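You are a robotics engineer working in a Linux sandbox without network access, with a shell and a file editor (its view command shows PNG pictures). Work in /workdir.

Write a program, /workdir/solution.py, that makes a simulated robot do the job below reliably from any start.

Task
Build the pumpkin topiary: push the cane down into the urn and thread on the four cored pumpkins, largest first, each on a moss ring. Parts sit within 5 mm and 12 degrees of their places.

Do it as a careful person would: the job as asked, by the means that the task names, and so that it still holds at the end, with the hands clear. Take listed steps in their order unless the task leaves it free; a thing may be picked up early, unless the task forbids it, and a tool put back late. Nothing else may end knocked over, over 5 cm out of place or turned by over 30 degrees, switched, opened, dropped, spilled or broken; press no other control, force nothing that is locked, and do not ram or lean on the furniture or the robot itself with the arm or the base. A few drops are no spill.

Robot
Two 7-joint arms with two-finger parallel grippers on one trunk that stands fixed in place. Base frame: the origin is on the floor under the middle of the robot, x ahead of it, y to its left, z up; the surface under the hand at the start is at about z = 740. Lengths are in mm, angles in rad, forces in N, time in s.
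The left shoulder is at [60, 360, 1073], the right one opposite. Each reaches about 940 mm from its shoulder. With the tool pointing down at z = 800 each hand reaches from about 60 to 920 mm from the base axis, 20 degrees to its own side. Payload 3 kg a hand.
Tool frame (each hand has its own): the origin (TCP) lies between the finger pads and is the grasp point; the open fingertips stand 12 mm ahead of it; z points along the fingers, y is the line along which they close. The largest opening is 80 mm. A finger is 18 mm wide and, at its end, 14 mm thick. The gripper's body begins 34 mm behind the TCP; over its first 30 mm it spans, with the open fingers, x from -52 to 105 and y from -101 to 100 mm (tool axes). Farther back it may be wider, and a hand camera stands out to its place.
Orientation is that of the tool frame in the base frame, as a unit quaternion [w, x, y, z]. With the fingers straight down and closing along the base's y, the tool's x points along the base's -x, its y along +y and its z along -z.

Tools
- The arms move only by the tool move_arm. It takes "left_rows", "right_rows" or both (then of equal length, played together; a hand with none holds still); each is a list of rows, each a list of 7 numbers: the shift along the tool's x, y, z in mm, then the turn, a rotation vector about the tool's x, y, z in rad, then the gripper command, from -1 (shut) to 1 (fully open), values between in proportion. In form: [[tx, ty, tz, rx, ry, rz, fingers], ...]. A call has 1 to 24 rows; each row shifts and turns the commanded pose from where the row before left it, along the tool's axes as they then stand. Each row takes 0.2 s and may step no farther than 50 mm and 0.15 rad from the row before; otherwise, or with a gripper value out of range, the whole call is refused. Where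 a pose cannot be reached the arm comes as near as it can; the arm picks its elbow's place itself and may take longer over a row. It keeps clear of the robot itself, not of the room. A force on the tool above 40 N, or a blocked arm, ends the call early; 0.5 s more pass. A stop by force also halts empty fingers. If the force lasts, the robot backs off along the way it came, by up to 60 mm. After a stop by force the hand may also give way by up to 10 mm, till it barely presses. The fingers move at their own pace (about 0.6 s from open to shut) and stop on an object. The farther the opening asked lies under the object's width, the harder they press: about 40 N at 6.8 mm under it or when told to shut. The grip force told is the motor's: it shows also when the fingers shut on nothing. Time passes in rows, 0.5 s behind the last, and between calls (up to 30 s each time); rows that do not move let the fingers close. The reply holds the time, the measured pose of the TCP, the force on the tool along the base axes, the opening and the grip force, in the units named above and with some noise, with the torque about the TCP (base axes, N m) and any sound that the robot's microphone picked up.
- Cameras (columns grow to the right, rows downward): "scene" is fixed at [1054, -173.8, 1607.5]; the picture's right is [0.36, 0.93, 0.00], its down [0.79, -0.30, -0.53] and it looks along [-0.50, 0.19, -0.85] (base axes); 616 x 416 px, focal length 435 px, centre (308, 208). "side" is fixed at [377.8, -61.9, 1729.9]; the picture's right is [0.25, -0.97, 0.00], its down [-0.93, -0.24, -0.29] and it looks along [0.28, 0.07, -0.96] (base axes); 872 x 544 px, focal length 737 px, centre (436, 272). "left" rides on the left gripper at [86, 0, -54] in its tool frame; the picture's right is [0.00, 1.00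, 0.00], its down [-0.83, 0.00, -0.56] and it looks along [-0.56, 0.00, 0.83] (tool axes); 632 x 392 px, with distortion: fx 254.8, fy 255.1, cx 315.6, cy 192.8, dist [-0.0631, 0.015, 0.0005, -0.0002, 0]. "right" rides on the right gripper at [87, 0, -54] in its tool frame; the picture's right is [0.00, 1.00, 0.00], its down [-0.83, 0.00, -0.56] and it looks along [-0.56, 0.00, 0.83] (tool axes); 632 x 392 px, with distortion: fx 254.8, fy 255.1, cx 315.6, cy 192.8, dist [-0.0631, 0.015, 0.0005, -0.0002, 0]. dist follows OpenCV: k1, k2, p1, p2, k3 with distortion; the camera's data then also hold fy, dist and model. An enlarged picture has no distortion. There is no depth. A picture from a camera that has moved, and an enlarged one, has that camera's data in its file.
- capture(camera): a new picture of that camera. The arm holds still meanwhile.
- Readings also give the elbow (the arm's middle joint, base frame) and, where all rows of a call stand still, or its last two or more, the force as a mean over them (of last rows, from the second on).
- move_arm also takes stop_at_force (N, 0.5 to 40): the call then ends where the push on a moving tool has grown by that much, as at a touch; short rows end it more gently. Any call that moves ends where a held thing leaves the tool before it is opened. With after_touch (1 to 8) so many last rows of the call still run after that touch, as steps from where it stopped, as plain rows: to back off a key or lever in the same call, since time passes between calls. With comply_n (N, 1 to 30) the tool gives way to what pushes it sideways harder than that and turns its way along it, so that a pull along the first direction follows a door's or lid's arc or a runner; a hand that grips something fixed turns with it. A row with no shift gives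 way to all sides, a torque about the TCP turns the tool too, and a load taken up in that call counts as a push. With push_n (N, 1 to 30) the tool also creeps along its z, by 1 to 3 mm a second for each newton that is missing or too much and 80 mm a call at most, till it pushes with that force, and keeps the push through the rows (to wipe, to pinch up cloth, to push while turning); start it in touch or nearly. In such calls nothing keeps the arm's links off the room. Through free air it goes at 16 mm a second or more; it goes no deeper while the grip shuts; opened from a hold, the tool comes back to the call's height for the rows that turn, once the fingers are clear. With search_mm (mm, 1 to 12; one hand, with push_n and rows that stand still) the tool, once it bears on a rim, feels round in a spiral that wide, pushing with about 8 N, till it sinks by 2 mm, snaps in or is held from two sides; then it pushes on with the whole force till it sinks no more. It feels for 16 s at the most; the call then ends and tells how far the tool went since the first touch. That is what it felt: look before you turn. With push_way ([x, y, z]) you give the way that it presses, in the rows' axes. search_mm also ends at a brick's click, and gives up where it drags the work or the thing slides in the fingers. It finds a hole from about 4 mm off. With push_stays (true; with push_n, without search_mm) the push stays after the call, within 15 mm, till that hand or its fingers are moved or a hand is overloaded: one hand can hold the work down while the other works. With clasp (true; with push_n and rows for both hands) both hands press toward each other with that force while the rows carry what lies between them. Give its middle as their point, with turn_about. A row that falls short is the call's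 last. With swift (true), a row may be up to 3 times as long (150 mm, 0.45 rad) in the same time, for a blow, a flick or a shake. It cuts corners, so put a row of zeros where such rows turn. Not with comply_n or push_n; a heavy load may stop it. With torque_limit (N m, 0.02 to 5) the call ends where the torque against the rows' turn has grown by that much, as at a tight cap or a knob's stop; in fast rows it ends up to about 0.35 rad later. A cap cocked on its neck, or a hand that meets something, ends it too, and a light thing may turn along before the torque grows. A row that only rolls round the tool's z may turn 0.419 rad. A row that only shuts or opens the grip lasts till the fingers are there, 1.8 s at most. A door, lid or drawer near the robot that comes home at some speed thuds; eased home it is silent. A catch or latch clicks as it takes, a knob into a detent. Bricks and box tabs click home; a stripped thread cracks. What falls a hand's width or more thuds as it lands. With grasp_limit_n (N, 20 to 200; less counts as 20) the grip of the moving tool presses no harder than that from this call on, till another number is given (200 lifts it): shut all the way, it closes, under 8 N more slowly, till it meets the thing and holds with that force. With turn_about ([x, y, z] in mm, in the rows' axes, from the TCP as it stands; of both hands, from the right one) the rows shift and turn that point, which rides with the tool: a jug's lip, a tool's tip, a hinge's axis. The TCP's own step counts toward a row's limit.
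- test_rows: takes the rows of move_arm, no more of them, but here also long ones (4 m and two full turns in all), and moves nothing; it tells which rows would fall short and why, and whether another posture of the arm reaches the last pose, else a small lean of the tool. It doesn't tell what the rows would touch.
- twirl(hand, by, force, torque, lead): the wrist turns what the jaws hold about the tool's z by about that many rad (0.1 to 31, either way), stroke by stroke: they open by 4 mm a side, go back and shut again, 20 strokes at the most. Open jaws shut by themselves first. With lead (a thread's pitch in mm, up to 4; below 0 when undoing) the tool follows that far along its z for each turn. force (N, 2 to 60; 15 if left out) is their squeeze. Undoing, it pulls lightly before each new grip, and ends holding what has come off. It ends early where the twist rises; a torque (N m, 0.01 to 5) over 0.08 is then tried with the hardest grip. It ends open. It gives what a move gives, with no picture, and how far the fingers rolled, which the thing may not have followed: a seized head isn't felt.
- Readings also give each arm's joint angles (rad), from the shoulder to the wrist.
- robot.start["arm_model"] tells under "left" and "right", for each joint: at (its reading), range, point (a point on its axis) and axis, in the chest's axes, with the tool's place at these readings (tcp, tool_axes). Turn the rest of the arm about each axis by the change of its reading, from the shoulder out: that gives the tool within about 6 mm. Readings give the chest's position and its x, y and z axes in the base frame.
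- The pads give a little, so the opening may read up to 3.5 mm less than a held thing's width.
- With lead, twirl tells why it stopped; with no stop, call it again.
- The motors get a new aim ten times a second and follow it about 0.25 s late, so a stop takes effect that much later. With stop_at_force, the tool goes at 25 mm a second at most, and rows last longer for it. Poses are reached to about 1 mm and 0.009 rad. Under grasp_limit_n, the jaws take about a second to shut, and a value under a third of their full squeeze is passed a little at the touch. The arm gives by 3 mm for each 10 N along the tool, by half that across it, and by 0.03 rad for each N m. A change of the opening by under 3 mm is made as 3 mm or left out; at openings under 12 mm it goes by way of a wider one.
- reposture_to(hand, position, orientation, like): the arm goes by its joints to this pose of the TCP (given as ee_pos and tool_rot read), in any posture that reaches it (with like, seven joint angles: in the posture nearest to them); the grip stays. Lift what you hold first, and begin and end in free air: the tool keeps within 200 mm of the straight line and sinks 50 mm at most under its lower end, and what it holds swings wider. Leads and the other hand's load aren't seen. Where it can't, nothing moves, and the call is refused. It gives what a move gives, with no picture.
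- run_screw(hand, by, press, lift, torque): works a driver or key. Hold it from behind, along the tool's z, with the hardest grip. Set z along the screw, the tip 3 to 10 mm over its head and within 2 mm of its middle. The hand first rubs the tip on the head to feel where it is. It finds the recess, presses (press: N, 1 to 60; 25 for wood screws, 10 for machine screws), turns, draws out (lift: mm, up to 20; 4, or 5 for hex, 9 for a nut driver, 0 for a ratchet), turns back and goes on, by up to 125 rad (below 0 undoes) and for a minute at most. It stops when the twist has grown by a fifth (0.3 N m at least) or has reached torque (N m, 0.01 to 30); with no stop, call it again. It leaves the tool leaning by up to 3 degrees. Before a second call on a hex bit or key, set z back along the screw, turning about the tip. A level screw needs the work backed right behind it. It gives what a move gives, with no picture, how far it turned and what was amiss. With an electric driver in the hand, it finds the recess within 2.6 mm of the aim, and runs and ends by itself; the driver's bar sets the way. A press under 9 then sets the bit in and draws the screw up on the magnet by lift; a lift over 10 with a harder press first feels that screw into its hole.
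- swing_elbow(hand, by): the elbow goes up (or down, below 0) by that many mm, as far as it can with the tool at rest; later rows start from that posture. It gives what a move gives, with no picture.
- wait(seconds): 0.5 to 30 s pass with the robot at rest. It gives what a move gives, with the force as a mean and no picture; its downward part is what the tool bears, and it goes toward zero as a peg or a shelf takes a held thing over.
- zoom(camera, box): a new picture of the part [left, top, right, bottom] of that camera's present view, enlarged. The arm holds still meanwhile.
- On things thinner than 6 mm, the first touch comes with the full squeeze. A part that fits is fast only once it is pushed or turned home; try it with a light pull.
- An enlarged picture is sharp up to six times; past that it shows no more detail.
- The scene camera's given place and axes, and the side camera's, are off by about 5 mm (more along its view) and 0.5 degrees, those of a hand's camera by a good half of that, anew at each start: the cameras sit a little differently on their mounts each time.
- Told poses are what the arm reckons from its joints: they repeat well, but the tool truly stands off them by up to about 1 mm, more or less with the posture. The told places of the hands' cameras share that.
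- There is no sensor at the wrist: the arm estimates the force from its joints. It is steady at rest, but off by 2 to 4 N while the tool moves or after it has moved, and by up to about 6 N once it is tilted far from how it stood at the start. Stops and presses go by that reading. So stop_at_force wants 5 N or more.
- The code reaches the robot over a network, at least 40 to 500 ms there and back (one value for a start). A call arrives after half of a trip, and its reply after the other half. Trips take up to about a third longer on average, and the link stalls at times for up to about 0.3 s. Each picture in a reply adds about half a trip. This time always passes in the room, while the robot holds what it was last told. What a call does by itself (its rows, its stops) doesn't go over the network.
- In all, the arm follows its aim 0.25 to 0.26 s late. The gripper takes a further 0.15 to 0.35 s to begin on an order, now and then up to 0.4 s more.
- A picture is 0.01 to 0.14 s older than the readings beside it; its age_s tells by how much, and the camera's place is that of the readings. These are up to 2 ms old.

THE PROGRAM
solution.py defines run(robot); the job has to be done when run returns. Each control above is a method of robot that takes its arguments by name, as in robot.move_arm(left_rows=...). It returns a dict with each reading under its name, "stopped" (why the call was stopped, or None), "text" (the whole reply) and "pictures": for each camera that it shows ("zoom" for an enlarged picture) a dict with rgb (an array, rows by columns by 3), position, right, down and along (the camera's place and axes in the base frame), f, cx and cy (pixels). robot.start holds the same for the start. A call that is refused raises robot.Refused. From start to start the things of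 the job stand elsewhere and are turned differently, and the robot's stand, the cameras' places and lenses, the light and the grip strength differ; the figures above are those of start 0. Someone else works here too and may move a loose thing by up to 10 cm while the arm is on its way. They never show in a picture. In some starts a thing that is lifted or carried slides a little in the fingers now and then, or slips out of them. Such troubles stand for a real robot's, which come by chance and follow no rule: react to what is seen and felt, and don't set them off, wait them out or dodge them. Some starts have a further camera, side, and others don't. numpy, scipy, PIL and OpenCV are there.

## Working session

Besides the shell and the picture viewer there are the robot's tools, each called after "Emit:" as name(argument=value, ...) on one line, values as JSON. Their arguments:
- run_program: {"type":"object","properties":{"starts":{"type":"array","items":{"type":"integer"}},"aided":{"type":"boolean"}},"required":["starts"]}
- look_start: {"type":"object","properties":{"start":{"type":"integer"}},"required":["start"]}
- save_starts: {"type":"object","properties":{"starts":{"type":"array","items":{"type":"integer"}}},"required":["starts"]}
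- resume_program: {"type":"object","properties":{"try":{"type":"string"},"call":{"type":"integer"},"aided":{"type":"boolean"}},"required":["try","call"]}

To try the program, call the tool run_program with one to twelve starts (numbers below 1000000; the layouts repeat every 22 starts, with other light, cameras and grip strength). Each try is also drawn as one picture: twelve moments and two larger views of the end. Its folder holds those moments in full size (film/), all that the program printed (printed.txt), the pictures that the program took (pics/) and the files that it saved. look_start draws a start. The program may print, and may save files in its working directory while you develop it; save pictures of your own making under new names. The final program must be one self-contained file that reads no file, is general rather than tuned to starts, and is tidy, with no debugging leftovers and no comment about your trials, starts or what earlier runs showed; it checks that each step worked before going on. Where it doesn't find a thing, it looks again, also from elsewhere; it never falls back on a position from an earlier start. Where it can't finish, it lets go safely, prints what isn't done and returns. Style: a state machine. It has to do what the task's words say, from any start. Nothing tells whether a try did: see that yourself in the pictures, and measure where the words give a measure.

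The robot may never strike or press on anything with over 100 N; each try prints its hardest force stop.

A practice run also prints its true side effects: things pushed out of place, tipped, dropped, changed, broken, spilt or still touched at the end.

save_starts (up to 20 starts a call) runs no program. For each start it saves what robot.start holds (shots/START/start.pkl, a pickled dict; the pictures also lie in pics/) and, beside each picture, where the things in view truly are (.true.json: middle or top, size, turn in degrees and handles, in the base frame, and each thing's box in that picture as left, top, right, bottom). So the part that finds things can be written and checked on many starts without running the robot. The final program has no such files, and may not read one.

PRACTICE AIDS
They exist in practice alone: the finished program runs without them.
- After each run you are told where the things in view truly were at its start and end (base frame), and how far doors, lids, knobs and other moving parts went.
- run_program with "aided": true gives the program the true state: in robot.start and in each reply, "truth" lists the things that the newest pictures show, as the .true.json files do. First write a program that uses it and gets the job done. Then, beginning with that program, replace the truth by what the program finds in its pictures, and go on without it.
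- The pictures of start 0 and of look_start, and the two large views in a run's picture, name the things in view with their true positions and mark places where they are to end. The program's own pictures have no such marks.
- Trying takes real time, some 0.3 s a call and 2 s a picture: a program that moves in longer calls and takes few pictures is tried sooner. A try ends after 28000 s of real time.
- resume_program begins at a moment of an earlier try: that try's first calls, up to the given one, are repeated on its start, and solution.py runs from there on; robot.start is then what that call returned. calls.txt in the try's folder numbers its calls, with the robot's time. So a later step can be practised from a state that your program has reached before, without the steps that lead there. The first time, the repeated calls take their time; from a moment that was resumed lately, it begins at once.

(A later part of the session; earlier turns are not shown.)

```bash
cd /workdir && cat src/f_arm.py src/g_plan.py
```

```text
# ---------------------------------------------------------------------------------------------
# The arms
# ---------------------------------------------------------------------------------------------

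CAMERA_AT = np.array([86.0, 0.0, -54.0])
CAMERA_AXES = np.array([[0.0, 1.0, 0.0], [-0.8275, 0.0, -0.5615], [-0.5615, 0.0, 0.8275]]).T
FULL_OPENING = 80.0
TIP_VIEW = np.array([12.0, 0.0, 95.0])  # in the tool's frame: in the camera's sight, past any held part


class Trouble(Exception):
    """A step did not go as planned."""


@dataclass(frozen=True)
class Pose:
    p: np.ndarray
    R: np.ndarray

    @classmethod
    def bringing(cls, local, point, R):
        """The pose with orientation R that brings the tool's point local to this point."""
        return cls(point - R @ local, R)

    def at(self, local):
        return self.p + np.asarray(local, float) @ self.R.T

    def local(self, points):
        return (points - self.p) @ self.R

    def moved(self, shift):
        return Pose(self.p + shift, self.R)

    def back(self, distance):
        return self.moved(-distance * self.R[:, 2])

    def resembles(self, other, shift=30.0, turn=0.4):
        return norm(self.p - other.p) < shift and norm(rotation_vector(self.R.T @ other.R)) < turn

    def towards(self, goal, step=40.0):
        """Evenly spaced poses from here to the goal, without this one."""
        turn = rotation_vector(self.R.T @ goal.R)
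        count = max(1, int(np.ceil(max(norm(goal.p - self.p) / step, norm(turn) / 0.12))))
        shares = np.arange(1, count + 1) / count
        return [Pose(self.p + (goal.p - self.p) * t, self.R @ rotation(turn * t)) for t in shares]


def pointing(yaw, lean=0.0):
    """The tool pointing down, then tipped by lean toward the heading yaw; its camera looks that way."""
    return about(2, yaw) @ np.diag([-1.0, 1.0, -1.0]) @ about(1, -lean)


class Kinematics:
    SPARE = np.array([0.1, 0.1, 0.1, 0.1, 0.1, 0.12, 0.15])
    STRAIGHTEST = 0.75
    FARTHEST_INWARD = 48  # degrees
    # Balls along the forearm: how far back from the wrist, how far to the arm's inner side, radius.
    FOREARM = np.array([[0, 0, 54], [0, 40, 56], [0, 78, 56], [45, 85, 48], [90, 82, 44], [135, 72, 44],
                        [175, 45, 50], [215, 10, 60], [265, 0, 60], [315, 0, 60]])

    def __init__(self, model, chest):
        self.zero = np.array(model['at'], float)
        self.points = np.array(model['point'], float) + chest
        self.axes = unit(model['axis'])
        self.tool = Pose(np.array(model['tcp'], float) + chest, np.array(model['tool_axes'], float).T)
        self.low, self.high = np.array(model['range'], float).T + [self.SPARE, -self.SPARE]
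        self.low[3] = self.STRAIGHTEST
        self.shoulder = self.points[0]
        self.sense = self.axes[0, 2]  # the arms are mirror images

    def forward(self, q):
        """The tool's pose, and a point on each joint's axis, and the axes."""
        R, shift, points, axes = np.eye(3), np.zeros(3), [], []
        for point, axis, angle in zip(self.points, self.axes, q - self.zero):
            points.append(R @ point + shift)
            axes.append(R @ axis)
            R = R @ rotation(axis * angle)
            shift = points[-1] - R @ point
        return Pose(R @ self.tool.p + shift, R @ self.tool.R), np.array(points), np.array(axes)

    def inverse(self, pose, q):
        """The joint angles nearest to q for this pose, or None."""
        for _ in range(30):
            tool, points, axes = self.forward(q)
            error = np.r_[(pose.p - tool.p) / 300, cv2.Rodrigues(pose.R @ tool.R.T)[0].ravel()]
            if norm(error) < 3e-3:
                return q
            jacobian = np.vstack([np.cross(axes, tool.p - points).T / 300, axes.T])
            change = jacobian.T @ np.linalg.solve(jacobian @ jacobian.T + 2e-3 * np.eye(6), error)
            q = q + change * min(1.0, 0.35 / np.abs(change).max())
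        return None

    def allowed(self, q, slack=0.0):
        return q is not None and bool(((q >= self.low - slack) & (q <= self.high + slack)).all())

    def posture(self, pose):
        """The natural joint angles for this pose, or None if it is out of reach."""
        wrist = pose.at([0, 0, -207]) - self.shoulder
        if norm(wrist) > 815 or heading(wrist) * np.sign(self.shoulder[1]) < -self.FARTHEST_INWARD:
            return None
        q = np.array([self.sense * np.radians(heading(wrist)), 0.45, 0.0, 1.6, 0.0, 1.1, 0.0])
        turn = self.forward(q)[0].R.T @ pose.R
        q[6] = self.sense * np.arctan2(turn[1, 0] - turn[0, 1], turn[0, 0] + turn[1, 1])
        q = self.inverse(pose, q)
        if q is not None:
            middle = (self.low[6] + self.high[6]) / 2
            q[6] = middle + (q[6] - middle + np.pi) % (2 * np.pi) - np.pi
        return q if self.allowed(q) else None

    def link_balls(self, q):
        """Balls [x, y, z, radius] that cover the arm from the elbow to the wrist."""
        _, points, axes = self.forward(q)
        back, inward, radius = self.FOREARM.T
        forearm = points[5] - np.outer(back, axes[4] * self.sense) + np.outer(inward, axes[5] * self.sense)
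        return np.vstack([np.c_[forearm, radius], np.r_[points[3], 72]])


def box_balls(low, high, radius, spacing):
    """Balls [x, y, z, radius] that line a box from inside."""
    lines = [np.linspace(a + radius, b - radius, 2 + int((b - a - 2 * radius) / spacing)) for a, b in zip(low, high)]
    points = np.stack(np.meshgrid(*lines, indexing='ij'), -1)
    shell = np.ones(points.shape[:3], bool)
    shell[1:-1, 1:-1, 1:-1] = False
    return np.c_[points[shell], np.full(shell.sum(), radius)]


def placed(pose, balls):
    return np.c_[pose.at(balls[:, :3]), balls[:, 3]]


def gap(balls, others):
    return (spatial.distance.cdist(balls[:, :3], others[:, :3]) - balls[:, 3:] - others[:, 3]).min()


HAND_BALLS = np.vstack([
    box_balls([-20, -101, -62], [20, 101, -34], 7, 14),
    [[0, y, z, 28 - abs(y) / 10] for y in range(-80, 81, 20) for z in (-72, -95)],
    box_balls([-53, -17, -82], [-27, 17, -44], 4, 12),
    placed(Pose(CAMERA_AT, CAMERA_AXES), box_balls([-13, -12, -27], [13, 12, 0], 3, 10)),
    np.linspace([82, 0, -72, 6], [30, 0, -93, 6], 8),
    [[0, y, -128, 22] for y in (-80, -55, 55, 80)],
    [[0, 0, z, radius] for z, radius in ((-135, 46), (-160, 48), (-185, 56), (-215, 60), (-250, 56))]])


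def finger_balls(opening):
    profile = ((10, 14), (2, 15), (-8, 18), (-18, 22), (-28, 26))
    return np.array([[x, side * (opening / 2 + y), z, 2.0] for side in (-1, 1) for x in (-7, 7)
                     for z, thick in profile for y in (2, thick / 2, thick - 2)])


def hand_balls(opening):
    """Balls in the tool's frame that cover the hand with its fingers open this far."""
    return np.vstack([finger_balls(opening), HAND_BALLS])


@dataclass
class Load:
    """What a hand holds, in the tool's frame. For the cane, kind is None. The axis points to its top."""
    kind: Kind
    centre: np.ndarray
    axis: np.ndarray
    grooves: np.ndarray = None  # as the hand's camera last saw them

    @property
    def inverted(self):
        return self.kind is not None and self.axis[2] > 0

    @property
    def lean(self):
        """How the hand leans when the load is upright."""
        return float(np.degrees(np.arctan2(-self.axis[0], -self.axis[2])))

    @property
    def foot(self):
        return self.centre - self.axis * (CANE_LENGTH / 2 if self.kind is None else self.kind.half)

    @property
    def thinnest(self):
        """Fingers that shut farther than this do not hold it."""
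        return CANE_RADIUS if self.kind is None else 1.2 * self.kind.half

    def turned_over(self):
        return Load(self.kind, self.centre, -self.axis)

    def upright(self, yaw):
        """The tool's orientation with this heading in which the load stands upright."""
        R = pointing(yaw, self.lean)
        return tilting(R @ self.axis).T @ R

    def headroom(self):
        """How far the cane may stand out above the part's middle before it nears the hand."""
        return next((length for length in range(0, 180, 2)
                     if gap(np.r_[self.centre + length * self.axis, CANE_RADIUS][None], HAND_BALLS) < 1), 180) - 5

    def balls(self):
        if self.kind is None:
            return np.c_[self.foot + np.linspace(0, CANE_LENGTH, 15)[:, None] * self.axis, np.full(15, CANE_RADIUS)]
        core = circle(self.centre, self.kind.radius - self.kind.half, self.axis, range(0, 360, 45))
        return np.c_[core, np.full(8, self.kind.half + 1)]


class Arm:
    """One arm with its hand and camera."""

    def __init__(self, robot, side, readings):
        self.robot, self.side, self.readings = robot, side, readings
        self.outward = 1 if side == 'left' else -1
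        self.kinematics = Kinematics(robot.start['arm_model'][side], np.array(robot.start['chest position'], float))
        self.lens = robot.start['pictures'][side]
        self.mount = np.zeros(6)
        self.opening = FULL_OPENING
        self.load = None

    @property
    def pose(self):
        w, x, y, z = self.readings[self.side + '_tool_rot']
        return Pose(np.array(self.readings[self.side + '_ee_pos'], float), Rotation.from_quat([x, y, z, w]).as_matrix())

    @property
    def joints(self):
        return np.array(self.readings[self.side + '_joint angles'], float)

    @property
    def width(self):
        return self.readings[self.side + '_grip_width']

    @property
    def held_part(self):
        return Part(self.load.kind, self.pose.at(self.load.centre), self.pose.R @ self.load.axis)

    def bearing(self, point):
        """The heading from the shoulder to this point."""
        return heading(point - self.kinematics.shoulder)

    def balls(self):
        """The hand as it is now, with what it holds, in the tool's frame."""
        hand = hand_balls(self.width)
        return hand if self.load is None else np.vstack([hand, self.load.balls()])

    def body(self):
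        """The hand and the forearm as they are now, in the base frame."""
        return np.vstack([placed(self.pose, self.balls()), self.kinematics.link_balls(self.joints)])

    def send(self, rows, **options):
        """Plays the rows; returns why they were stopped, or None."""
        for first in range(0, len(rows), 24):
            reply = self.robot.move_arm(**{self.side + '_rows': [
                [float(v) for v in row] + [self.opening / 40 - 1] for row in rows[first:first + 24]]}, **options)
            self.readings.update(reply)
            if reply['stopped']:
                return reply['stopped']
        return None

    def follow(self, poses, **options):
        """Moves through these poses; returns why it was stopped, or None."""
        rows, here = [], self.pose
        for goal in poses:
            for pose in here.towards(goal, 45.0):
                rows.append(np.r_[here.local(pose.p), rotation_vector(here.R.T @ pose.R)])
                here = pose
        stopped = self.send(rows, **options)
        if self.load and ('left the tool' in str(stopped) or self.width < self.load.thinnest):
            self.release()
            raise Trouble(f'the {self.side} hand lost what it held')
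        return stopped

    def glide(self, poses):
        """Moves through free air."""
        stopped = self.follow(poses)
        if stopped:
            raise Trouble(f'the {self.side} arm was stopped: {stopped}')

    def feel(self, goal, force=9.0, step=5.0):
        """Moves slowly straight to the goal; tells whether it touched something on the way."""
        return bool(self.follow(self.pose.towards(goal, step), stop_at_force=force))

    def settle(self, goal):
        """Moves the short way to the goal and takes up what is left over."""
        self.glide(self.pose.towards(goal, 20.0))
        for _ in range(2):
            if not self.pose.resembles(goal, 0.6, 0.006):
                self.glide([goal])

    def reposture(self, joints):
        """Takes this posture, with the tool where it is."""
        reply = self.robot.reposture_to(hand=self.side, position=self.readings[self.side + '_ee_pos'],
                                        orientation=self.readings[self.side + '_tool_rot'], like=joints.tolist())
        self.readings.update(reply)
        if reply['stopped']:
            raise Trouble(f'the {self.side} arm was stopped: {reply["stopped"]}')

    def fingers(self, opening):
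        self.opening = min(opening, FULL_OPENING)
        self.send([np.zeros(6)])

    def lower(self):
        """Goes straight down until what it holds rests on something."""
        self.feel(Pose(at_height(self.pose.p, TABLE_Z), self.pose.R))

    def release(self):
        """Opens the fingers just enough to let go."""
        self.load = None
        self.fingers(self.width + 15)

    def camera(self, pose=None):
        """The hand's camera with the tool at this pose, for telling what it would see."""
        pose = pose or self.pose
        right, down, along = (pose.R @ CAMERA_AXES).T
        return View(dict(self.lens, position=pose.at(CAMERA_AT), right=right, down=down, along=along), self.mount)

    def picture(self):
        return View(self.robot.capture(camera=self.side)['pictures'][self.side], self.mount)

    def zoom(self, low, high):
        """An enlarged picture of the part of the view between these corners, in pixels."""
        size = self.camera().size
        box = np.r_[np.clip(low, 0, size - 30), np.clip(high, 30, size)]
        return View(self.robot.zoom(camera=self.side, box=[int(v) for v in box])['pictures']['zoom'], self.mount)

    def close_up(self, points, around):
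        """An enlarged picture of these points and what lies this far round them."""
        camera = self.camera()
        corners = np.array([[-1, -1, 0], [1, -1, 0], [-1, 1, 0], [1, 1, 0]]) @ camera.axes.T * around
        uv = camera.pixels(np.reshape(points, (-1, 1, 3)) + corners).reshape(-1, 2)
        return self.zoom(uv.min(0), uv.max(0))

    def look_at_part(self):
        """Finds the upright part in the fingers; tells whether it is there and has not tipped since the last look."""
        load, part = self.load, self.held_part
        view = self.close_up(part.centre, 45)
        middle = spot_part(view, part, 8)
        if middle is None:
            return False
        load.centre = self.pose.local(view.onto(middle, part.centre))
        before, load.grooves = load.grooves, groove_pattern(view, self.held_part)
        return before is None or load.kind is RING or same_pattern(before, load.grooves)
# ---------------------------------------------------------------------------------------------
# What stands where, and ways round it
# ---------------------------------------------------------------------------------------------

THREADING_LEAN = -45  # the camera then looks down the bore, and the cane passes the hand's body
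THREADING_TURNS = ((-130, -150, -110, -80, -40), (110, 130, 90, 150, 60, 20))  # inward and outward, the best first
< truncated lines 343-490 >
...tics.forward(q)[0], q) > 25 for q in np.linspace(joints, goal, 6))

    def route(self, arm, goal, margin=12.0):
        """Poses that take the arm to the goal, over whatever is in the way; or None."""
        return self.leg(arm, arm.pose, arm.joints, goal, margin)[0]

    def way_out(self, arm, goal):
        """A route to a free pose from which, in its natural posture, the arm can get to the goal; or None."""
        vias = [Pose(np.array([x, y * arm.outward, 1100.0]), pointing(yaw))
                for x, y, yaw in itertools.product((640, 560, 480), (100, 220, 0), (0, 70, -70))]
        for via in [arm.pose.moved(50 * UP), arm.pose.back(80), *vias]:
            path, q = self.leg(arm, arm.pose, arm.joints, via)
            natural = arm.kinematics.posture(via)
            if path and self.can_reposture(arm, q, natural) and self.leg(arm, via, natural, goal)[0]:
                return path
        return None

    def leg(self, arm, start, joints, goal, margin=4.0):
        """The poses of a way from start to goal and the joint angles at its end; or two Nones.

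        The way is direct or raised. A load is carried low over the board if it can be.
        """
        kinematics, last = arm.kinematics, arm.kinematics.posture(goal)
        if last is None:
            return None, None
        room = self.arm_room(arm)
        ends = [(start, room(start, joints)), (goal, room(goal, last))]

        def raised(pose, z):
            inward = -level(arm.bearing(pose.p))
            options = (Pose(at_height(pose.p, z) + inward * pull, pose.R) for pull in range(0, 161, 20))
            return pose if z <= pose.p[2] else next((p for p in options if kinematics.posture(p) is not None), pose)

        def lowered(pose, z):
            return raised(pose, z) if z >= pose.p[2] - 40 else Pose(at_height(pose.back(65).p, z), pose.R)

        def trace(path):
            q = joints
            for pose in path:
                q = kinematics.inverse(pose, q)
                wanted = min([margin] + [spare - 1 + 0.15 * norm(pose.p - end.p) for end, spare in ends])
                if not kinematics.allowed(q, 0.07) or room(pose, q) < wanted:
                    return None
            return q

        step = 30.0 if arm.load else 40.0
        ways = [(lowered, z) for z in (840, 900) if arm.load] + [(raised, z) for z in (0, 900, 980, 1060, 1130)]
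        for brought, z in ways if ends[1][1] >= 0 else ():
            a, b = brought(start, z), brought(goal, z)
            count = int(max(norm(b.p - a.p) / step, np.abs(last - joints).max() / 0.11)) + 1
            across = [Pose(a.p + (b.p - a.p) * t, kinematics.forward(joints + (last - joints) * t)[0].R)
                      for t in np.arange(1, count) / count] + [b]
            up = [] if a is start else start.towards(a, step) + [a]
            down = [] if b is goal else [b] + b.towards(goal, step)
            q = trace(up + across + down)
            if q is not None:
                return up + across + down, q
        return None, None

    def best(self, options, enough=6):
        """Of (cost, maker) pairs, what the cheapest maker gives; less room counts as cost.

        A maker gives (room, thing). Only the cheapest few that have room are compared.
        """
        found = []
        for cost, make in sorted(options, key=lambda option: option[0]):
            room, thing = make()
            if room >= 0:
                found.append((cost + max(0.0, 6 - room) / 4, thing))
                if len(found) == enough:
                    break
        return min(found, key=lambda pair: pair[0])[1] if found else None

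    def fit_grasp(self, arm, R, point, width, axis, kind, skip):
        """The room beside the fingers in the deepest grasp with orientation R at this point, and that grasp."""
        low_edge = np.clip(-2 * R[2, 0], -1, 1)
        for margin in (10.0, 7.0, 5.0, 4.0, 2.4)[2 * (kind is RING):]:
            held = np.array([low_edge * max(0.0, 9 - margin), 0.0, 12 - margin])
            pose = Pose.bringing(held, point, R)
            for spread in (16, 9):
                balls = hand_balls(min(width + spread, FULL_OPENING))
                room = self.room(arm, [pose, pose.back(25), pose.back(70)], balls, skip)
                if room >= 0:
                    spare = min(self.scene.room(placed(pose.moved(6 * UP), balls), skip), spread / 2, 2 * margin - 4)
                    return max(spare, 0), Grasp(arm, pose, width + spread, Load(kind, held, axis @ R))
                if room == -np.inf:
                    return room, None
        return room, None

    def part_grasp(self, part, holds, skip=()):
        """The best grasp of a ring or pumpkin in one of these ways.

        A way is (arm, the end it comes from, lean, the turn from the arm's bearing that suits best, cost).
        """
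        options, kind = [], part.kind
        for arm, end, lean, wanted, cost in holds:
            for turn in arm.outward * np.arange(-195, 165, 15):
                R = tilting(end) @ pointing(arm.bearing(part.centre) + turn, lean)
                slant = angle_between(R[:, 2], -UP)
                stretch = norm(part.centre - 207 * R[:, 2] - arm.kinematics.shoulder)
                if slant < 52:
                    make = functools.partial(
                        self.fit_grasp, arm, R, part.centre, 2 * kind.radius, part.axis, kind, [part, *skip])
                    options.append((cost + abs(turn - wanted) / 150 + slant / 40 + max(stretch, 600) / 200, make))
        return self.best(options)

    def moving_grasp(self, part, skip=()):
        """A grasp for carrying the part to another place; from its bottom, one that lets it be handed over."""
        slight, steep = (0, 12, -15, 24, -30, 33, -38, 39), (-45, 48, 54, -57, 64, -72, 76, -87)
        ways = [(part.axis, lean, 0) for lean in slight + steep if part.axis[2] > -0.7]
        ways += [(-part.axis, lean, 1) for lean in slight if part.axis[2] < 0.1]
        holds = [(arm, end, lean, 0, cost + abs(lean) / 30) for arm in self.arms for end, lean, cost in ways]
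        return self.part_grasp(part, holds, skip)

    def threading_grasp(self, part, skip=()):
        """A grasp from which the part can be threaded."""
        load = Load(part.kind, np.array([0.0, 0.0, -15.0]), pointing(0, THREADING_LEAN)[2])  # leaves reach to spare
        holds = [(arm, part.axis, THREADING_LEAN, turn, 0) for arm in self.arms for turn in self.threading(arm, load)]
        return self.part_grasp(part, holds, skip)

    def dragging(self, part, skip=()):
        """The roomiest way to drag a part out from behind the urn, or in from afar; or None."""
        scene, close, skip = self.scene, self.supposing(berth=3.0), [part, *skip]
        kind, balls, found = part.kind, hand_balls(0), []
        corners, balls = np.array(list(itertools.product((-9, 9), (-14, 14), [12.0]))), balls[balls[:, 2] < 0]
        turns = [pointing(yaw, lean) @ about(0, roll) for yaw in range(0, 360, 15)
                 for lean in (-48, -38, -28, -15, 0, 15, 28, 38) for roll in (-39, -32, -24, -12, 0, 12, 24, 32, 39)]
        for short, arm, aside in itertools.product((0, 13), self.nearest_first(part.centre), (90, 125, 160, 60)):
            way = level(aside * arm.outward)
            track = part.centre + np.array([[30.0], [55.0], [80.0]]) * way
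            posts = scene.posts(skip)
            if (scene.board.inset(track[-1]) < min(10, scene.board.inset(part.centre) - 5)
                    or (spatial.distance.cdist(track[:, :2], posts[:, :2]) - posts[:, 2]).min() < kind.radius):
                continue
            hook = at_height(part.centre, part.top - 6) + way * (short - 0.55 * kind.radius * (kind is not RING))
            for R in turns:
                drag = Drag(arm, Pose.bringing(corners[(corners @ R[2]).argmin()], hook, R), 75 * way)
                room = close.room(arm, [drag.pose, drag.pose.moved(25 * UP), drag.pose.moved(drag.shift)], balls, skip)
                if room >= 0 and self.room(arm, [drag.approach], balls) >= 0:
                    found.append((min(room, 12) - short, drag))
            if any(worth > 5 - short for worth, _ in found):
                break
        return max(found, key=lambda pair: pair[0])[1] if found else None

    def threading(self, arm, load):
        """The turns from its bearing with which this arm can thread the load, at most one to either side."""
        top = at_height(self.scene.hole, CANE_TOP_Z)
        lowest = max(SEAT_Z[min(self.scene.stacked, len(STACK) - 1)], CANE_TOP_Z - load.headroom())

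        def works(turn):
            R = load.upright(arm.bearing(top) + turn)
            poses = [Pose.bringing(load.centre, at_height(top, z), R) for z in (lowest, CANE_TOP_Z + 60)]
            return self.room(arm, poses + [Pose.bringing(TIP_VIEW, top, R)], hand_balls(FULL_OPENING), ['stack']) > 0

        sides = (filter(works, arm.outward * np.array(turns)) for turns in THREADING_TURNS)
        return [turn for side in sides for turn in itertools.islice(side, 1)]

    def free_spots(self, kind, near):
        """Spots on the board for a part's middle, those that are free, near and easy to reach first."""
        scene, posts = self.scene, self.scene.posts()
        shoulder = self.nearest_first(scene.hole)[0].kinematics.shoulder
        spots = []
        for ahead in range(-95, 96, 19):
            for left in range(-210, 211, 21):
                spot = scene.board.place(ahead, left) + kind.half * UP
                free = min((np.linalg.norm(posts[:, :2] - spot[:2], axis=1) - posts[:, 2]).min(),
                           np.hypot(ahead - REST_AHEAD, abs(left) - REST_LEFT) - 20) - kind.radius
                cost = (norm(spot - near) / 300 + max(0, 35 - free) / 12 + max(0, 60 - scene.board.inset(spot)) / 30
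                        + sum(max(0, 135 - norm((spot - place)[:2])) / 20 for place in [scene.hole, *self.reserved])
                        + max(0, norm((spot - shoulder)[:2]) - 720) / 25)
                if free > 10:
                    spots.append((cost, spot))
        return [spot for _, spot in sorted(spots, key=lambda pair: pair[0])]

    def setting_down(self, arm, load, near):
        """The pose that sets the load down at a free spot, if possible one from which it can be threaded."""
        load = load.turned_over() if load.inverted else load
        balls, found = hand_balls(2 * load.kind.radius + 14), []
        for tilt in (0, 12, 24, 36, 48):
            lean = load.lean - np.sign(load.lean) * tilt
            lift = load.kind.extent(np.cos(np.radians(tilt))) - load.kind.half
            for spot in self.free_spots(load.kind, near)[:60]:
                poses = (Pose.bringing(load.centre, spot + lift * UP, pointing(arm.bearing(spot) + turn, lean))
                         for turn in (0, 45, -45, 90, -90, 135, -135, 180))
                pose = next((p for p in poses if self.room(arm, [p.moved(2 * UP), p.moved(60 * UP)], balls) >= 0), None)
                if pose is not None:
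                    found.append(pose)
                    if self.threading_grasp(Part(load.kind, spot, UP, True)):
                        return pose
                    if len(found) == 20:
                        break
            if found:
                return found[0]
        return None

    def handing_over(self, giver):
        """A pose in which the giver offers its upside-down load, and the other hand's grasp of it.

        The place is as low and as far inside the board as may be, so that a fall there does little harm.
        """
        taker, load = self.other(giver), giver.load
        opening, held = min(2 * load.kind.radius + 24, FULL_OPENING), np.array([0.0, 0.0, 2.0])
        hand, rolls = hand_balls(opening), (45, -45, 0, 90, -90)
        places = itertools.product((0, -30, -60, -90, -130), range(-180, 181, 45), (125, 160, 200, 250, 330))
        places = sorted(places, key=lambda place: place[2] / min(170 + place[0], 330 - abs(place[1])))
        for (ahead, left, height), turn, roll, cross in itertools.product(places, (0, 25, -25), rolls, (90, -90)):
            point = self.scene.board.place(ahead, left) + height * UP
            facing = pointing(90 * giver.outward + turn, -90) @ about(2, roll)
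            offer = Pose.bringing(load.centre, point, facing @ about(1, -load.turned_over().lean))
            take = Pose.bringing(held, point, facing @ about(0, 180) @ about(2, cross))
            if (all(self.room(arm, [pose, pose.back(70)], hand) > 10 for arm, pose in ((giver, offer), (taker, take)))
                    and gap(placed(offer, hand_balls(giver.width)), placed(take, hand)) > 3):
                return offer, Grasp(taker, take, opening, Load(load.kind, held, -UP))
        return None

    def cane_grasp(self, ends, skip=()):
        """The best grasp of the lying cane, at or above its middle, by an arm that can insert it."""
        options = []
        for rank, arm in enumerate(self.nearest_first(self.scene.hole)):
            for top in (unit(ends[1] - ends[0]), unit(ends[0] - ends[1])):
                for roll, shift in itertools.product((0, 12, -12, 22, -22, 32, -32), (18, 0, 36, 54, 72, 90)):
                    down = rotation(top * np.radians(roll)) @ unit(top[2] * top - UP)

                    def make(arm=arm, top=top, shift=shift, R=np.c_[top, np.cross(down, top), down]):
                        point = ends.mean(0) + shift * top
                        room, grasp = self.fit_grasp(arm, R, point, 2 * CANE_RADIUS, top, None, ['cane', *skip])
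                        if grasp is None:
                            return room, None
                        grasp.load.centre[0] -= shift
                        return room if self.inserting(arm, grasp.load) is not None else -np.inf, grasp
                    options.append((2 * rank + abs(roll) / 25 + abs(shift - 18) / 30, make))
        return self.best(options)

    def inserting(self, arm, load):
        """The heading with which this arm can hold the cane upright over the urn and in it, or None."""
        for inward in (70, 55, 85, 40, 100):
            yaw = 180 - arm.outward * inward
            poses = [Pose.bringing(load.foot, at_height(self.scene.hole, z), load.upright(yaw))
                     for z in (CANE_TOP_Z - CANE_LENGTH, URN_RIM_Z + 30)]
            if self.room(arm, poses + [poses[0].back(60)], hand_balls(40), ['cane', 'stack']) > 0:
                return yaw
        return None

    def in_the_way(self):
        """A part that must be turned over, or moved away from the urn, before the cane stands; or None."""
        for part in self.scene.parts:
            turn = max(index for index, kind in enumerate(STACK) if kind is part.kind)
            later = self.supposing(lying=None, standing=True, stacked=turn)
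            if (part.axis[2] < 0 or not later.moving_grasp(part)) and self.moving_grasp(part):
                return part
        return None
```

```bash
cd /workdir && sed -n 1,160p src/g_plan.py
```

```text
# ---------------------------------------------------------------------------------------------
# What stands where, and ways round it
# ---------------------------------------------------------------------------------------------

THREADING_LEAN = -45  # the camera then looks down the bore, and the cane passes the hand's body
THREADING_TURNS = ((-130, -150, -110, -80, -40), (110, 130, 90, 150, 60, 20))  # inward and outward, the best first


class Scene:
    """What is known of the things on the table, and the room they take."""

    def __init__(self):
        self.grid = table_grid(BOARD_Z, 2.0)
        self.ground = np.full(self.grid.shape, URN_RIM_Z + 20)
        self.mapped = False       # ground holds the heights seen, not just a safe ceiling
        self.board = None
        self.hole = None          # the middle of the urn's hole
        self.lying = None         # the cane's ends while it lies loose
        self.standing = False     # the cane stands in the urn
        self.tip = None           # where its tip was then last seen
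        self.stacked = 0          # how many parts are on the cane
        self.parts = []           # the loose parts
        self.berth = 12.0         # the room to leave round the cane and the stack

    def set_ground(self, heights):
        """Takes these heights beside the board, and adds the board with the cane's two rests."""
        ahead, left = np.moveaxis(self.board.local(self.grid.points), -1, 0)
        self.ground = np.where(self.board.inset(self.grid.points) > -4, BOARD_Z, heights)
        self.ground[(np.abs(ahead - REST_AHEAD) < 23) & (np.abs(np.abs(left) - REST_LEFT) < 12)] = REST_Z + 2
        self.mapped = True

    def seat(self, index):
        """This part of the stack, at its place."""
        return Part(STACK[index], at_height(self.hole, SEAT_Z[index]), UP)

    def out_from_urn(self, balls):
        """The level shift that brings these balls out from under the urn's rim."""
        ways = (balls[:, :3] - self.hole) * [1, 1, 0]
        depths = (URN_RADIUS + 3 + balls[:, 3] - np.linalg.norm(ways, axis=1)) * (balls[:, 2] < FOAM_Z)
        return max(depths.max(), 0.0) * unit(ways[depths.argmax()])

    def posts(self, skip=()):
        """The things as upright cylinders [x, y, radius, top, room to leave round it]."""
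        posts = [[*part.centre[:2], part.kind.radius + 1, part.top, 2] for part in self.parts if part not in skip]
        if self.hole is not None:
            posts.append([*self.hole[:2], URN_RADIUS, URN_RIM_Z, 3])
        if self.lying is not None and 'cane' not in skip:
            posts += [[x, y, 8, z + CANE_RADIUS, 2] for x, y, z in np.linspace(*self.lying, 16)]
        if self.standing and 'stack' not in skip:
            posts.append([*self.hole[:2], 2 * CANE_RADIUS, CANE_TOP_Z, self.berth])
            posts += [[*self.hole[:2], part.kind.radius, part.top, self.berth]
                      for part in map(self.seat, range(min(self.stacked + 1, len(STACK))))]
        return np.array(posts).reshape(-1, 5)

    def room(self, balls, skip=()):
        """The room to spare round these balls; below zero they come too near something."""
        centres, radii = balls[:, :3], balls[:, 3]
        room = (centres[:, 2] - radii - self.grid.read(self.ground, centres, 0)).min() - 1.5
        posts = self.posts(skip)
        if len(posts):
            aside = spatial.distance.cdist(centres[:, :2], posts[:, :2]) - posts[:, 2]
            above = centres[:, 2:] - posts[:, 3]
            gap = np.hypot(np.maximum(aside, 0), np.maximum(above, 0)) + np.minimum(np.maximum(aside, above), 0)
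            room = min(room, (gap - radii[:, None] - posts[:, 4]).min())
        if self.board is not None:
            left = centres[:, 1] - self.board.centre[1]
            bench = np.hypot(np.maximum(BENCH_LEFT - left, 0), np.maximum(self.board.centre[0] - 40 - centres[:, 0], 0))
            room = min(room, (left - WALL_LEFT - radii).min(), (bench - radii).min())
        return room


@dataclass
class Grasp:
    arm: Arm
    pose: Pose
    opening: float
    load: Load

    @property
    def approach(self):
        return self.pose.back(70)

    @property
    def width(self):
        return 2 * (CANE_RADIUS if self.load.kind is None else self.load.kind.radius)


@dataclass
class Drag:
    """The shut fingertips hook a part at this pose and draw it along by shift."""
    arm: Arm
    pose: Pose
    shift: np.ndarray

    @property
    def approach(self):
        return self.pose.moved(self.shift + 50 * UP)


class Planner:
    """Finds reachable poses and paths that keep the arms clear of the things and of each other."""

    def __init__(self, scene, arms):
        self.scene, self.arms = scene, arms
        self.dead_ends = []  # poses that did not work out; plans avoid their like
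        self.reserved = []   # places near which nothing should be set down

    def supposing(self, **changes):
        """A planner for the scene with these changes."""
        planner = copy.copy(self)
        planner.scene = copy.copy(self.scene)
        vars(planner.scene).update(changes)
        return planner

    def other(self, arm):
        return self.arms[1 - self.arms.index(arm)]

    def nearest_first(self, point):
        return sorted(self.arms, key=lambda arm: norm(point - arm.kinematics.shoulder))

    def room(self, arm, poses, balls, skip=()):
        """The least room to spare at these poses; far below zero if one is out of reach."""
        if any(pose.resembles(tried) for pose in poses for tried in self.dead_ends):
            return -np.inf
        room = np.inf
        for pose in poses:
            room = min(room, self.scene.room(placed(pose, balls), skip))
            if room < 0:
                return room
        for pose in poses:
            q = arm.kinematics.posture(pose)
            if q is None:
                return -np.inf
            room = min(room, self.scene.room(arm.kinematics.link_balls(q), skip))
        return room

    def in_sight(self, arm, pose, target, skip=()):
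        """Whether no thing, finger or other arm hides the target from this arm's camera with the tool at this pose."""
        line = np.c_[target + np.linspace(0.15, 0.9, 16)[:, None] * (pose.at(CAMERA_AT) - target), np.full(16, 8.0)]
        hiding = np.vstack([self.other(arm).body(), placed(pose, finger_balls(arm.width))])
        return self.scene.room(line, skip) > 0 and gap(line, hiding) > 0

    def arm_room(self, arm):
        """A function that gives the room round this arm at a pose and joint angles, with the other arm where it is."""
        balls, obstacle = arm.balls(), self.other(arm).body()

        def room(pose, q):
            body = np.vstack([placed(pose, balls), arm.kinematics.link_balls(q)])
            return min(self.scene.room(body), gap(body, obstacle) - 15)
        return room

    def can_reposture(self, arm, joints, goal):
        room = self.arm_room(arm)
        return all(room(arm.kinematics.forward(q)[0], q) > 25 for q in np.linspace(joints, goal, 6))

    def route(self, arm, goal, margin=12.0):
        """Poses that take the arm to the goal, over whatever is in the way; or None."""
        return self.leg(arm, arm.pose, arm.joints, goal, margin)[0]

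    def way_out(self, arm, goal):
```

```bash
cd /workdir && sed -n 1,270p src/i_job.py
```

```text
# ---------------------------------------------------------------------------------------------
# The job
# ---------------------------------------------------------------------------------------------

class Job:
    """The state machine. Each state is a method that does one step, checks it and returns the next state.

    survey -> take_stock -> choose, which starts one of these and is returned to after each:
        examine
        plan_move -> approach_part -> pick -> (turn_over ->) set_down
        plan_move -> drag
        plan_cane -> approach_cane -> pick -> aim_cane -> insert_cane -> press_cane -> check_cane -> advance
        approach_part -> pick -> aim_part -> thread -> check_stack -> advance
    and at last inspect -> finish. A cane that stands too high leads to retake_cane, a leaning topiary to
    straighten, and a step that fails to recover; after too many failures comes give_up.
    """

    MOST_TROUBLES, MOST_STEPS = 10, 150  # in a row, with nothing added to the topiary in between
    OVERLOOKS = ((590, 140, 1080, 0), (660, 30, 1100, -25), (600, 290, 1060, 20), (700, 200, 1120, -60))
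    VEERS = (0, 14, -14, 28, -28)

    def __init__(self, robot):
        readings = dict(robot.start)
        self.failures = (Trouble, robot.Refused, ValueError, cv2.error)
        self.arms = [Arm(robot, side, readings) for side in ('left', 'right')]
        self.scene = Scene()
        self.planner = Planner(self.scene, self.arms)
        self.crew = Crew(self.planner)
        self.troubles = 0
        self.steps = 0
        self.searches = 0
        self.part = None       # the part at hand; None for the cane
        self.grasp = None      # how it is taken
        self.purpose = None    # the state that follows once it is lifted
        self.unchecked = None  # the state that has yet to check what was last brought to the urn

    def run(self):
        state = self.survey
        while state is not None:
            self.steps += 1
            if self.steps > self.MOST_STEPS:
                state = self.give_up
            try:
                state = state()
            except self.failures as trouble:
                print(f'{state.__name__}: {trouble}')
                state = self.retry(self.recover)

    def advance(self):
        """Starts afresh after something was added to the topiary."""
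        self.troubles, self.steps, self.unchecked, self.crew.veer = 0, 0, None, 0
        self.planner.dead_ends.clear()
        self.planner.reserved.clear()
        return self.choose

    def retry(self, state):
        self.troubles += 1
        self.crew.veer = self.VEERS[self.troubles // 2 % len(self.VEERS)]
        return state if self.troubles <= self.MOST_TROUBLES else self.give_up

    # Finding things

    def overlook(self, arm):
        """Takes the arm above its half of the board, to another place at each search."""
        x, aside, z, turn = self.OVERLOOKS[self.searches % len(self.OVERLOOKS)]
        middle = 50.0 if self.scene.board is None else self.scene.board.centre[1]
        self.crew.make_way(arm)
        for y in np.linspace(middle + aside * arm.outward, 300 * arm.outward, 5):
            path = self.planner.route(arm, Pose(np.array([x, y, z], float), pointing(turn * arm.outward)))
            if path:
                return self.crew.travel(arm, path)
        self.searches += 1
        raise Trouble(f'the {arm.side} arm cannot get above the board')

    def survey(self):
        """Finds the board and the urn, and calibrates both hand cameras on the urn's hole."""
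        views = []
        for arm in self.arms:
            self.overlook(arm)
            views.append(arm.picture())
        self.searches += 1
        board = find_board(views)
        if board is None:
            raise Trouble('the board is not in sight')
        self.scene.board = board
        for guess in find_urns(views, board)[:3]:
            near, far = self.planner.nearest_first(guess)
            first = self.crew.calibrate(near, guess)
            second = None if first is None else self.crew.calibrate(far, first, known=first)
            if second is not None:
                self.scene.hole, self.searches = at_height((first + second) / 2, HOLE_Z), 0
                return self.take_stock
        raise Trouble("the urn's hole is not in sight")

    def take_stock(self):
        """Looks over the table for the urn, the parts, the cane and what else stands about."""
        scene, wide, near, rims = self.scene, [], [], []
        for arm in self.arms:
            self.overlook(arm)
            arm.fingers(FULL_OPENING)
            wide.append(arm.picture())
            corners = np.array([[0.05, 0.0], [0.45, 0.0], [0.05, 0.3], [0.45, 0.3]])
            near += [arm.zoom(corner * wide[-1].size, (corner + 0.5) * wide[-1].size) for corner in corners]
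            rims.append(find_rim(arm.close_up(scene.hole, 65), scene.hole, 4))
        self.searches += 1
        first = not scene.mapped
        if first:
            scene.board = find_board(wide) or scene.board
        sighted = find_parts(near, scene.board)
        for part in scene.parts:
            again = [new for new in sighted
                     if new.kind.colour == part.kind.colour and norm(new.centre - part.centre) < 14]
            part.measured &= bool(again)
            sighted = [new for new in sighted if new not in again]
        scene.parts += sighted
        if first:
            scene.set_ground(cloth_heights(wide, scene.board, scene.parts, scene.grid))
        if not scene.standing:
            scene.lying = find_lying_cane(wide, scene.board)
        if all(rim is None for rim in rims):
            self.locate_urn(find_urns(wide, scene.board)[:3])
        return self.choose

    def locate_urn(self, guesses):
        """Finds the urn again, at one of these places or where it was."""
        scene, before = self.scene, self.scene.hole
        for guess in [*guesses, before]:
            scene.hole = at_height(guess, HOLE_Z)
            rim = self.crew.locate(self.planner.nearest_first(guess)[0], at_height(guess, URN_RIM_Z), 80,
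                                   lambda view: find_rim(view, guess, 28), ['stack'])
            if rim is not None and abs(rim[2] - URN_RIM_Z) < 8:
                scene.hole = at_height(rim, HOLE_Z) if norm((rim - before)[:2]) > 5 else before
                return
        raise Trouble('the urn is not in sight')

    def choose(self):
        """Decides what comes next."""
        scene, planner = self.scene, self.planner
        if scene.stacked == len(STACK):
            return self.inspect
        self.part = next((part for part in scene.parts if not part.measured), None)
        if self.part:
            return self.examine
        kinds, wanted = [part.kind for part in scene.parts], STACK[scene.stacked:]
        if any(kinds.count(kind) < wanted.count(kind) for kind in wanted) and self.searches < len(self.OVERLOOKS):
            return self.take_stock
        if not scene.standing:
            self.part = planner.in_the_way()
            return self.plan_move if self.part else self.plan_cane
        candidates = [part for part in scene.parts if part.kind is wanted[0]]
        if not candidates:
            self.unchecked = self.check_stack
            raise Trouble(f'the {wanted[0].name} is not in sight')
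        for self.part in sorted(candidates, key=lambda part: norm(part.centre - scene.hole)):
            self.grasp = planner.threading_grasp(self.part) if self.part.ready else None
            if self.grasp:
                self.purpose = self.aim_part
                return self.approach_part
        self.part = next((part for part in candidates if planner.moving_grasp(part)), candidates[0])
        return self.plan_move

    def examine(self):
        """Measures a sighted part from near by, or strikes it from the list."""
        scene, found = self.scene, self.crew.measure_part(self.part)
        scene.parts.remove(self.part)
        if found and not (scene.standing and norm((found.centre - scene.hole)[:2]) < 22):
            scene.parts = [part for part in scene.parts if norm(part.centre - found.centre) > 22] + [found]
        return self.choose

    # Picking up and putting down

    def plan_move(self):
        """Plans to lay the part level at a free spot, or else to drag it; first a neighbour, if that hems it in."""
        planner, part = self.planner, self.part
        neighbours = sorted(self.scene.parts, key=lambda other: norm(other.centre - part.centre))[1:3]
        for plan, count in itertools.product((planner.moving_grasp, planner.dragging), range(len(neighbours) + 1)):
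            self.grasp = plan(part, neighbours[:count])
            if self.grasp and count:
                planner.reserved.append(part.centre)
                self.part = neighbours[count - 1]
                self.grasp = planner.moving_grasp(self.part)
            if isinstance(self.grasp, Drag):
                return self.retry(self.drag)
            if self.grasp:
                self.purpose = self.turn_over if self.grasp.load.inverted else self.set_down
                return self.retry(self.approach_part) if count else self.approach_part
        part.measured = False
        raise Trouble(f'there is no room to grasp the {part.kind.name}')

    def drag(self):
        """Hooks the part with the shut fingertips and draws it along the board; it is then measured anew."""
        drag, arm = self.grasp, self.grasp.arm
        self.part.measured = False
        self.crew.make_way(arm)
        arm.fingers(0)
        self.crew.go(arm, drag.approach)
        self.crew.unwind(arm, 0.1)
        if arm.feel(drag.pose.moved(25 * UP)):
            self.planner.dead_ends.append(drag.pose)
            arm.glide([drag.approach])
            raise Trouble('the hand met something on its way in')
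        arm.feel(drag.pose.moved(-4 * UP), force=7.0, step=2.5)
        hooked = arm.pose.moved(-2 * UP)
        arm.follow([hooked] + hooked.towards(hooked.moved(drag.shift), 6.0))
        arm.glide([arm.pose.moved(20 * UP), drag.approach])
        arm.fingers(FULL_OPENING)
        self.part.centre = self.part.centre + 0.8 * drag.shift
        return self.choose

    def approach(self):
        arm = self.grasp.arm
        self.crew.make_way(arm)
        arm.fingers(self.grasp.opening)
        self.crew.go(arm, self.grasp.approach)

    def approach_part(self):
        """Brings the open hand before the part and checks that the part is still there."""
        part, grasp = self.part, self.grasp
        self.approach()
        middle = confirm_part(grasp.arm.close_up(part.centre, 50), part)
        if middle is None:
            part.measured = False
            self.planner.dead_ends.append(grasp.pose)
            raise Trouble(f'the {part.kind.name} is no longer where it was')
        shift = at_height(middle - part.centre, 0)
        part.centre, grasp.pose = part.centre + shift, grasp.pose.moved(shift)
        return self.pick

    def grip(self):
        """Moves in from the approach and shuts the fingers; returns the load."""
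        grasp, arm = self.grasp, self.grasp.arm
        arm.settle(grasp.pose.back(36))
        touched = arm.feel(grasp.pose)
        if not touched:
            arm.settle(grasp.pose)
            arm.fingers(0)
        if touched or not -4.5 < arm.width - grasp.width < 3.5:
            self.planner.dead_ends.append(grasp.pose)
            arm.fingers(grasp.opening)
            arm.glide([grasp.approach])
            raise Trouble('the hand met something on its way in' if touched else 'the fingers got no proper hold')
        centre = arm.pose.local(grasp.pose.at(grasp.load.centre))
        return Load(grasp.load.kind, centre * [1, 0, 1], grasp.load.axis @ grasp.pose.R.T @ arm.pose.R)

    def pick(self):
        """Grips the part or the cane and lifts it: the way the hand came, unless that leads off the board."""
        arm = self.grasp.arm
        if self.part:
            self.part.measured = False
        arm.load = self.grip()
        if self.part:
            self.scene.parts.remove(self.part)
        else:
            self.scene.lying = None
        if self.purpose == self.aim_part:
            arm.look_at_part()
        lifted = max(self.grasp.approach.moved(10 * UP), arm.pose.moved(70 * UP),
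                     key=lambda pose: min(self.scene.board.inset(pose.p), 20))
        aside = self.scene.out_from_urn(placed(arm.pose, arm.load.balls()))
        arm.glide([arm.pose.moved(10 * UP + aside / 2), arm.pose.moved(20 * UP + aside), lifted.moved(aside)])
        return self.purpose

    def lay_down(self, arm):
        """Lays what the arm holds on a free spot of the board, or the cane where it was."""
        kind = arm.load.kind
        goal = self.planner.setting_down(arm, arm.load, arm.pose.p) if kind else self.grasp.pose
        if goal is None:
            raise Trouble(f'there is no free spot for the {kind.name}')
        self.crew.make_way(arm)
        self.crew.go(arm, goal.moved(60 * UP))
```

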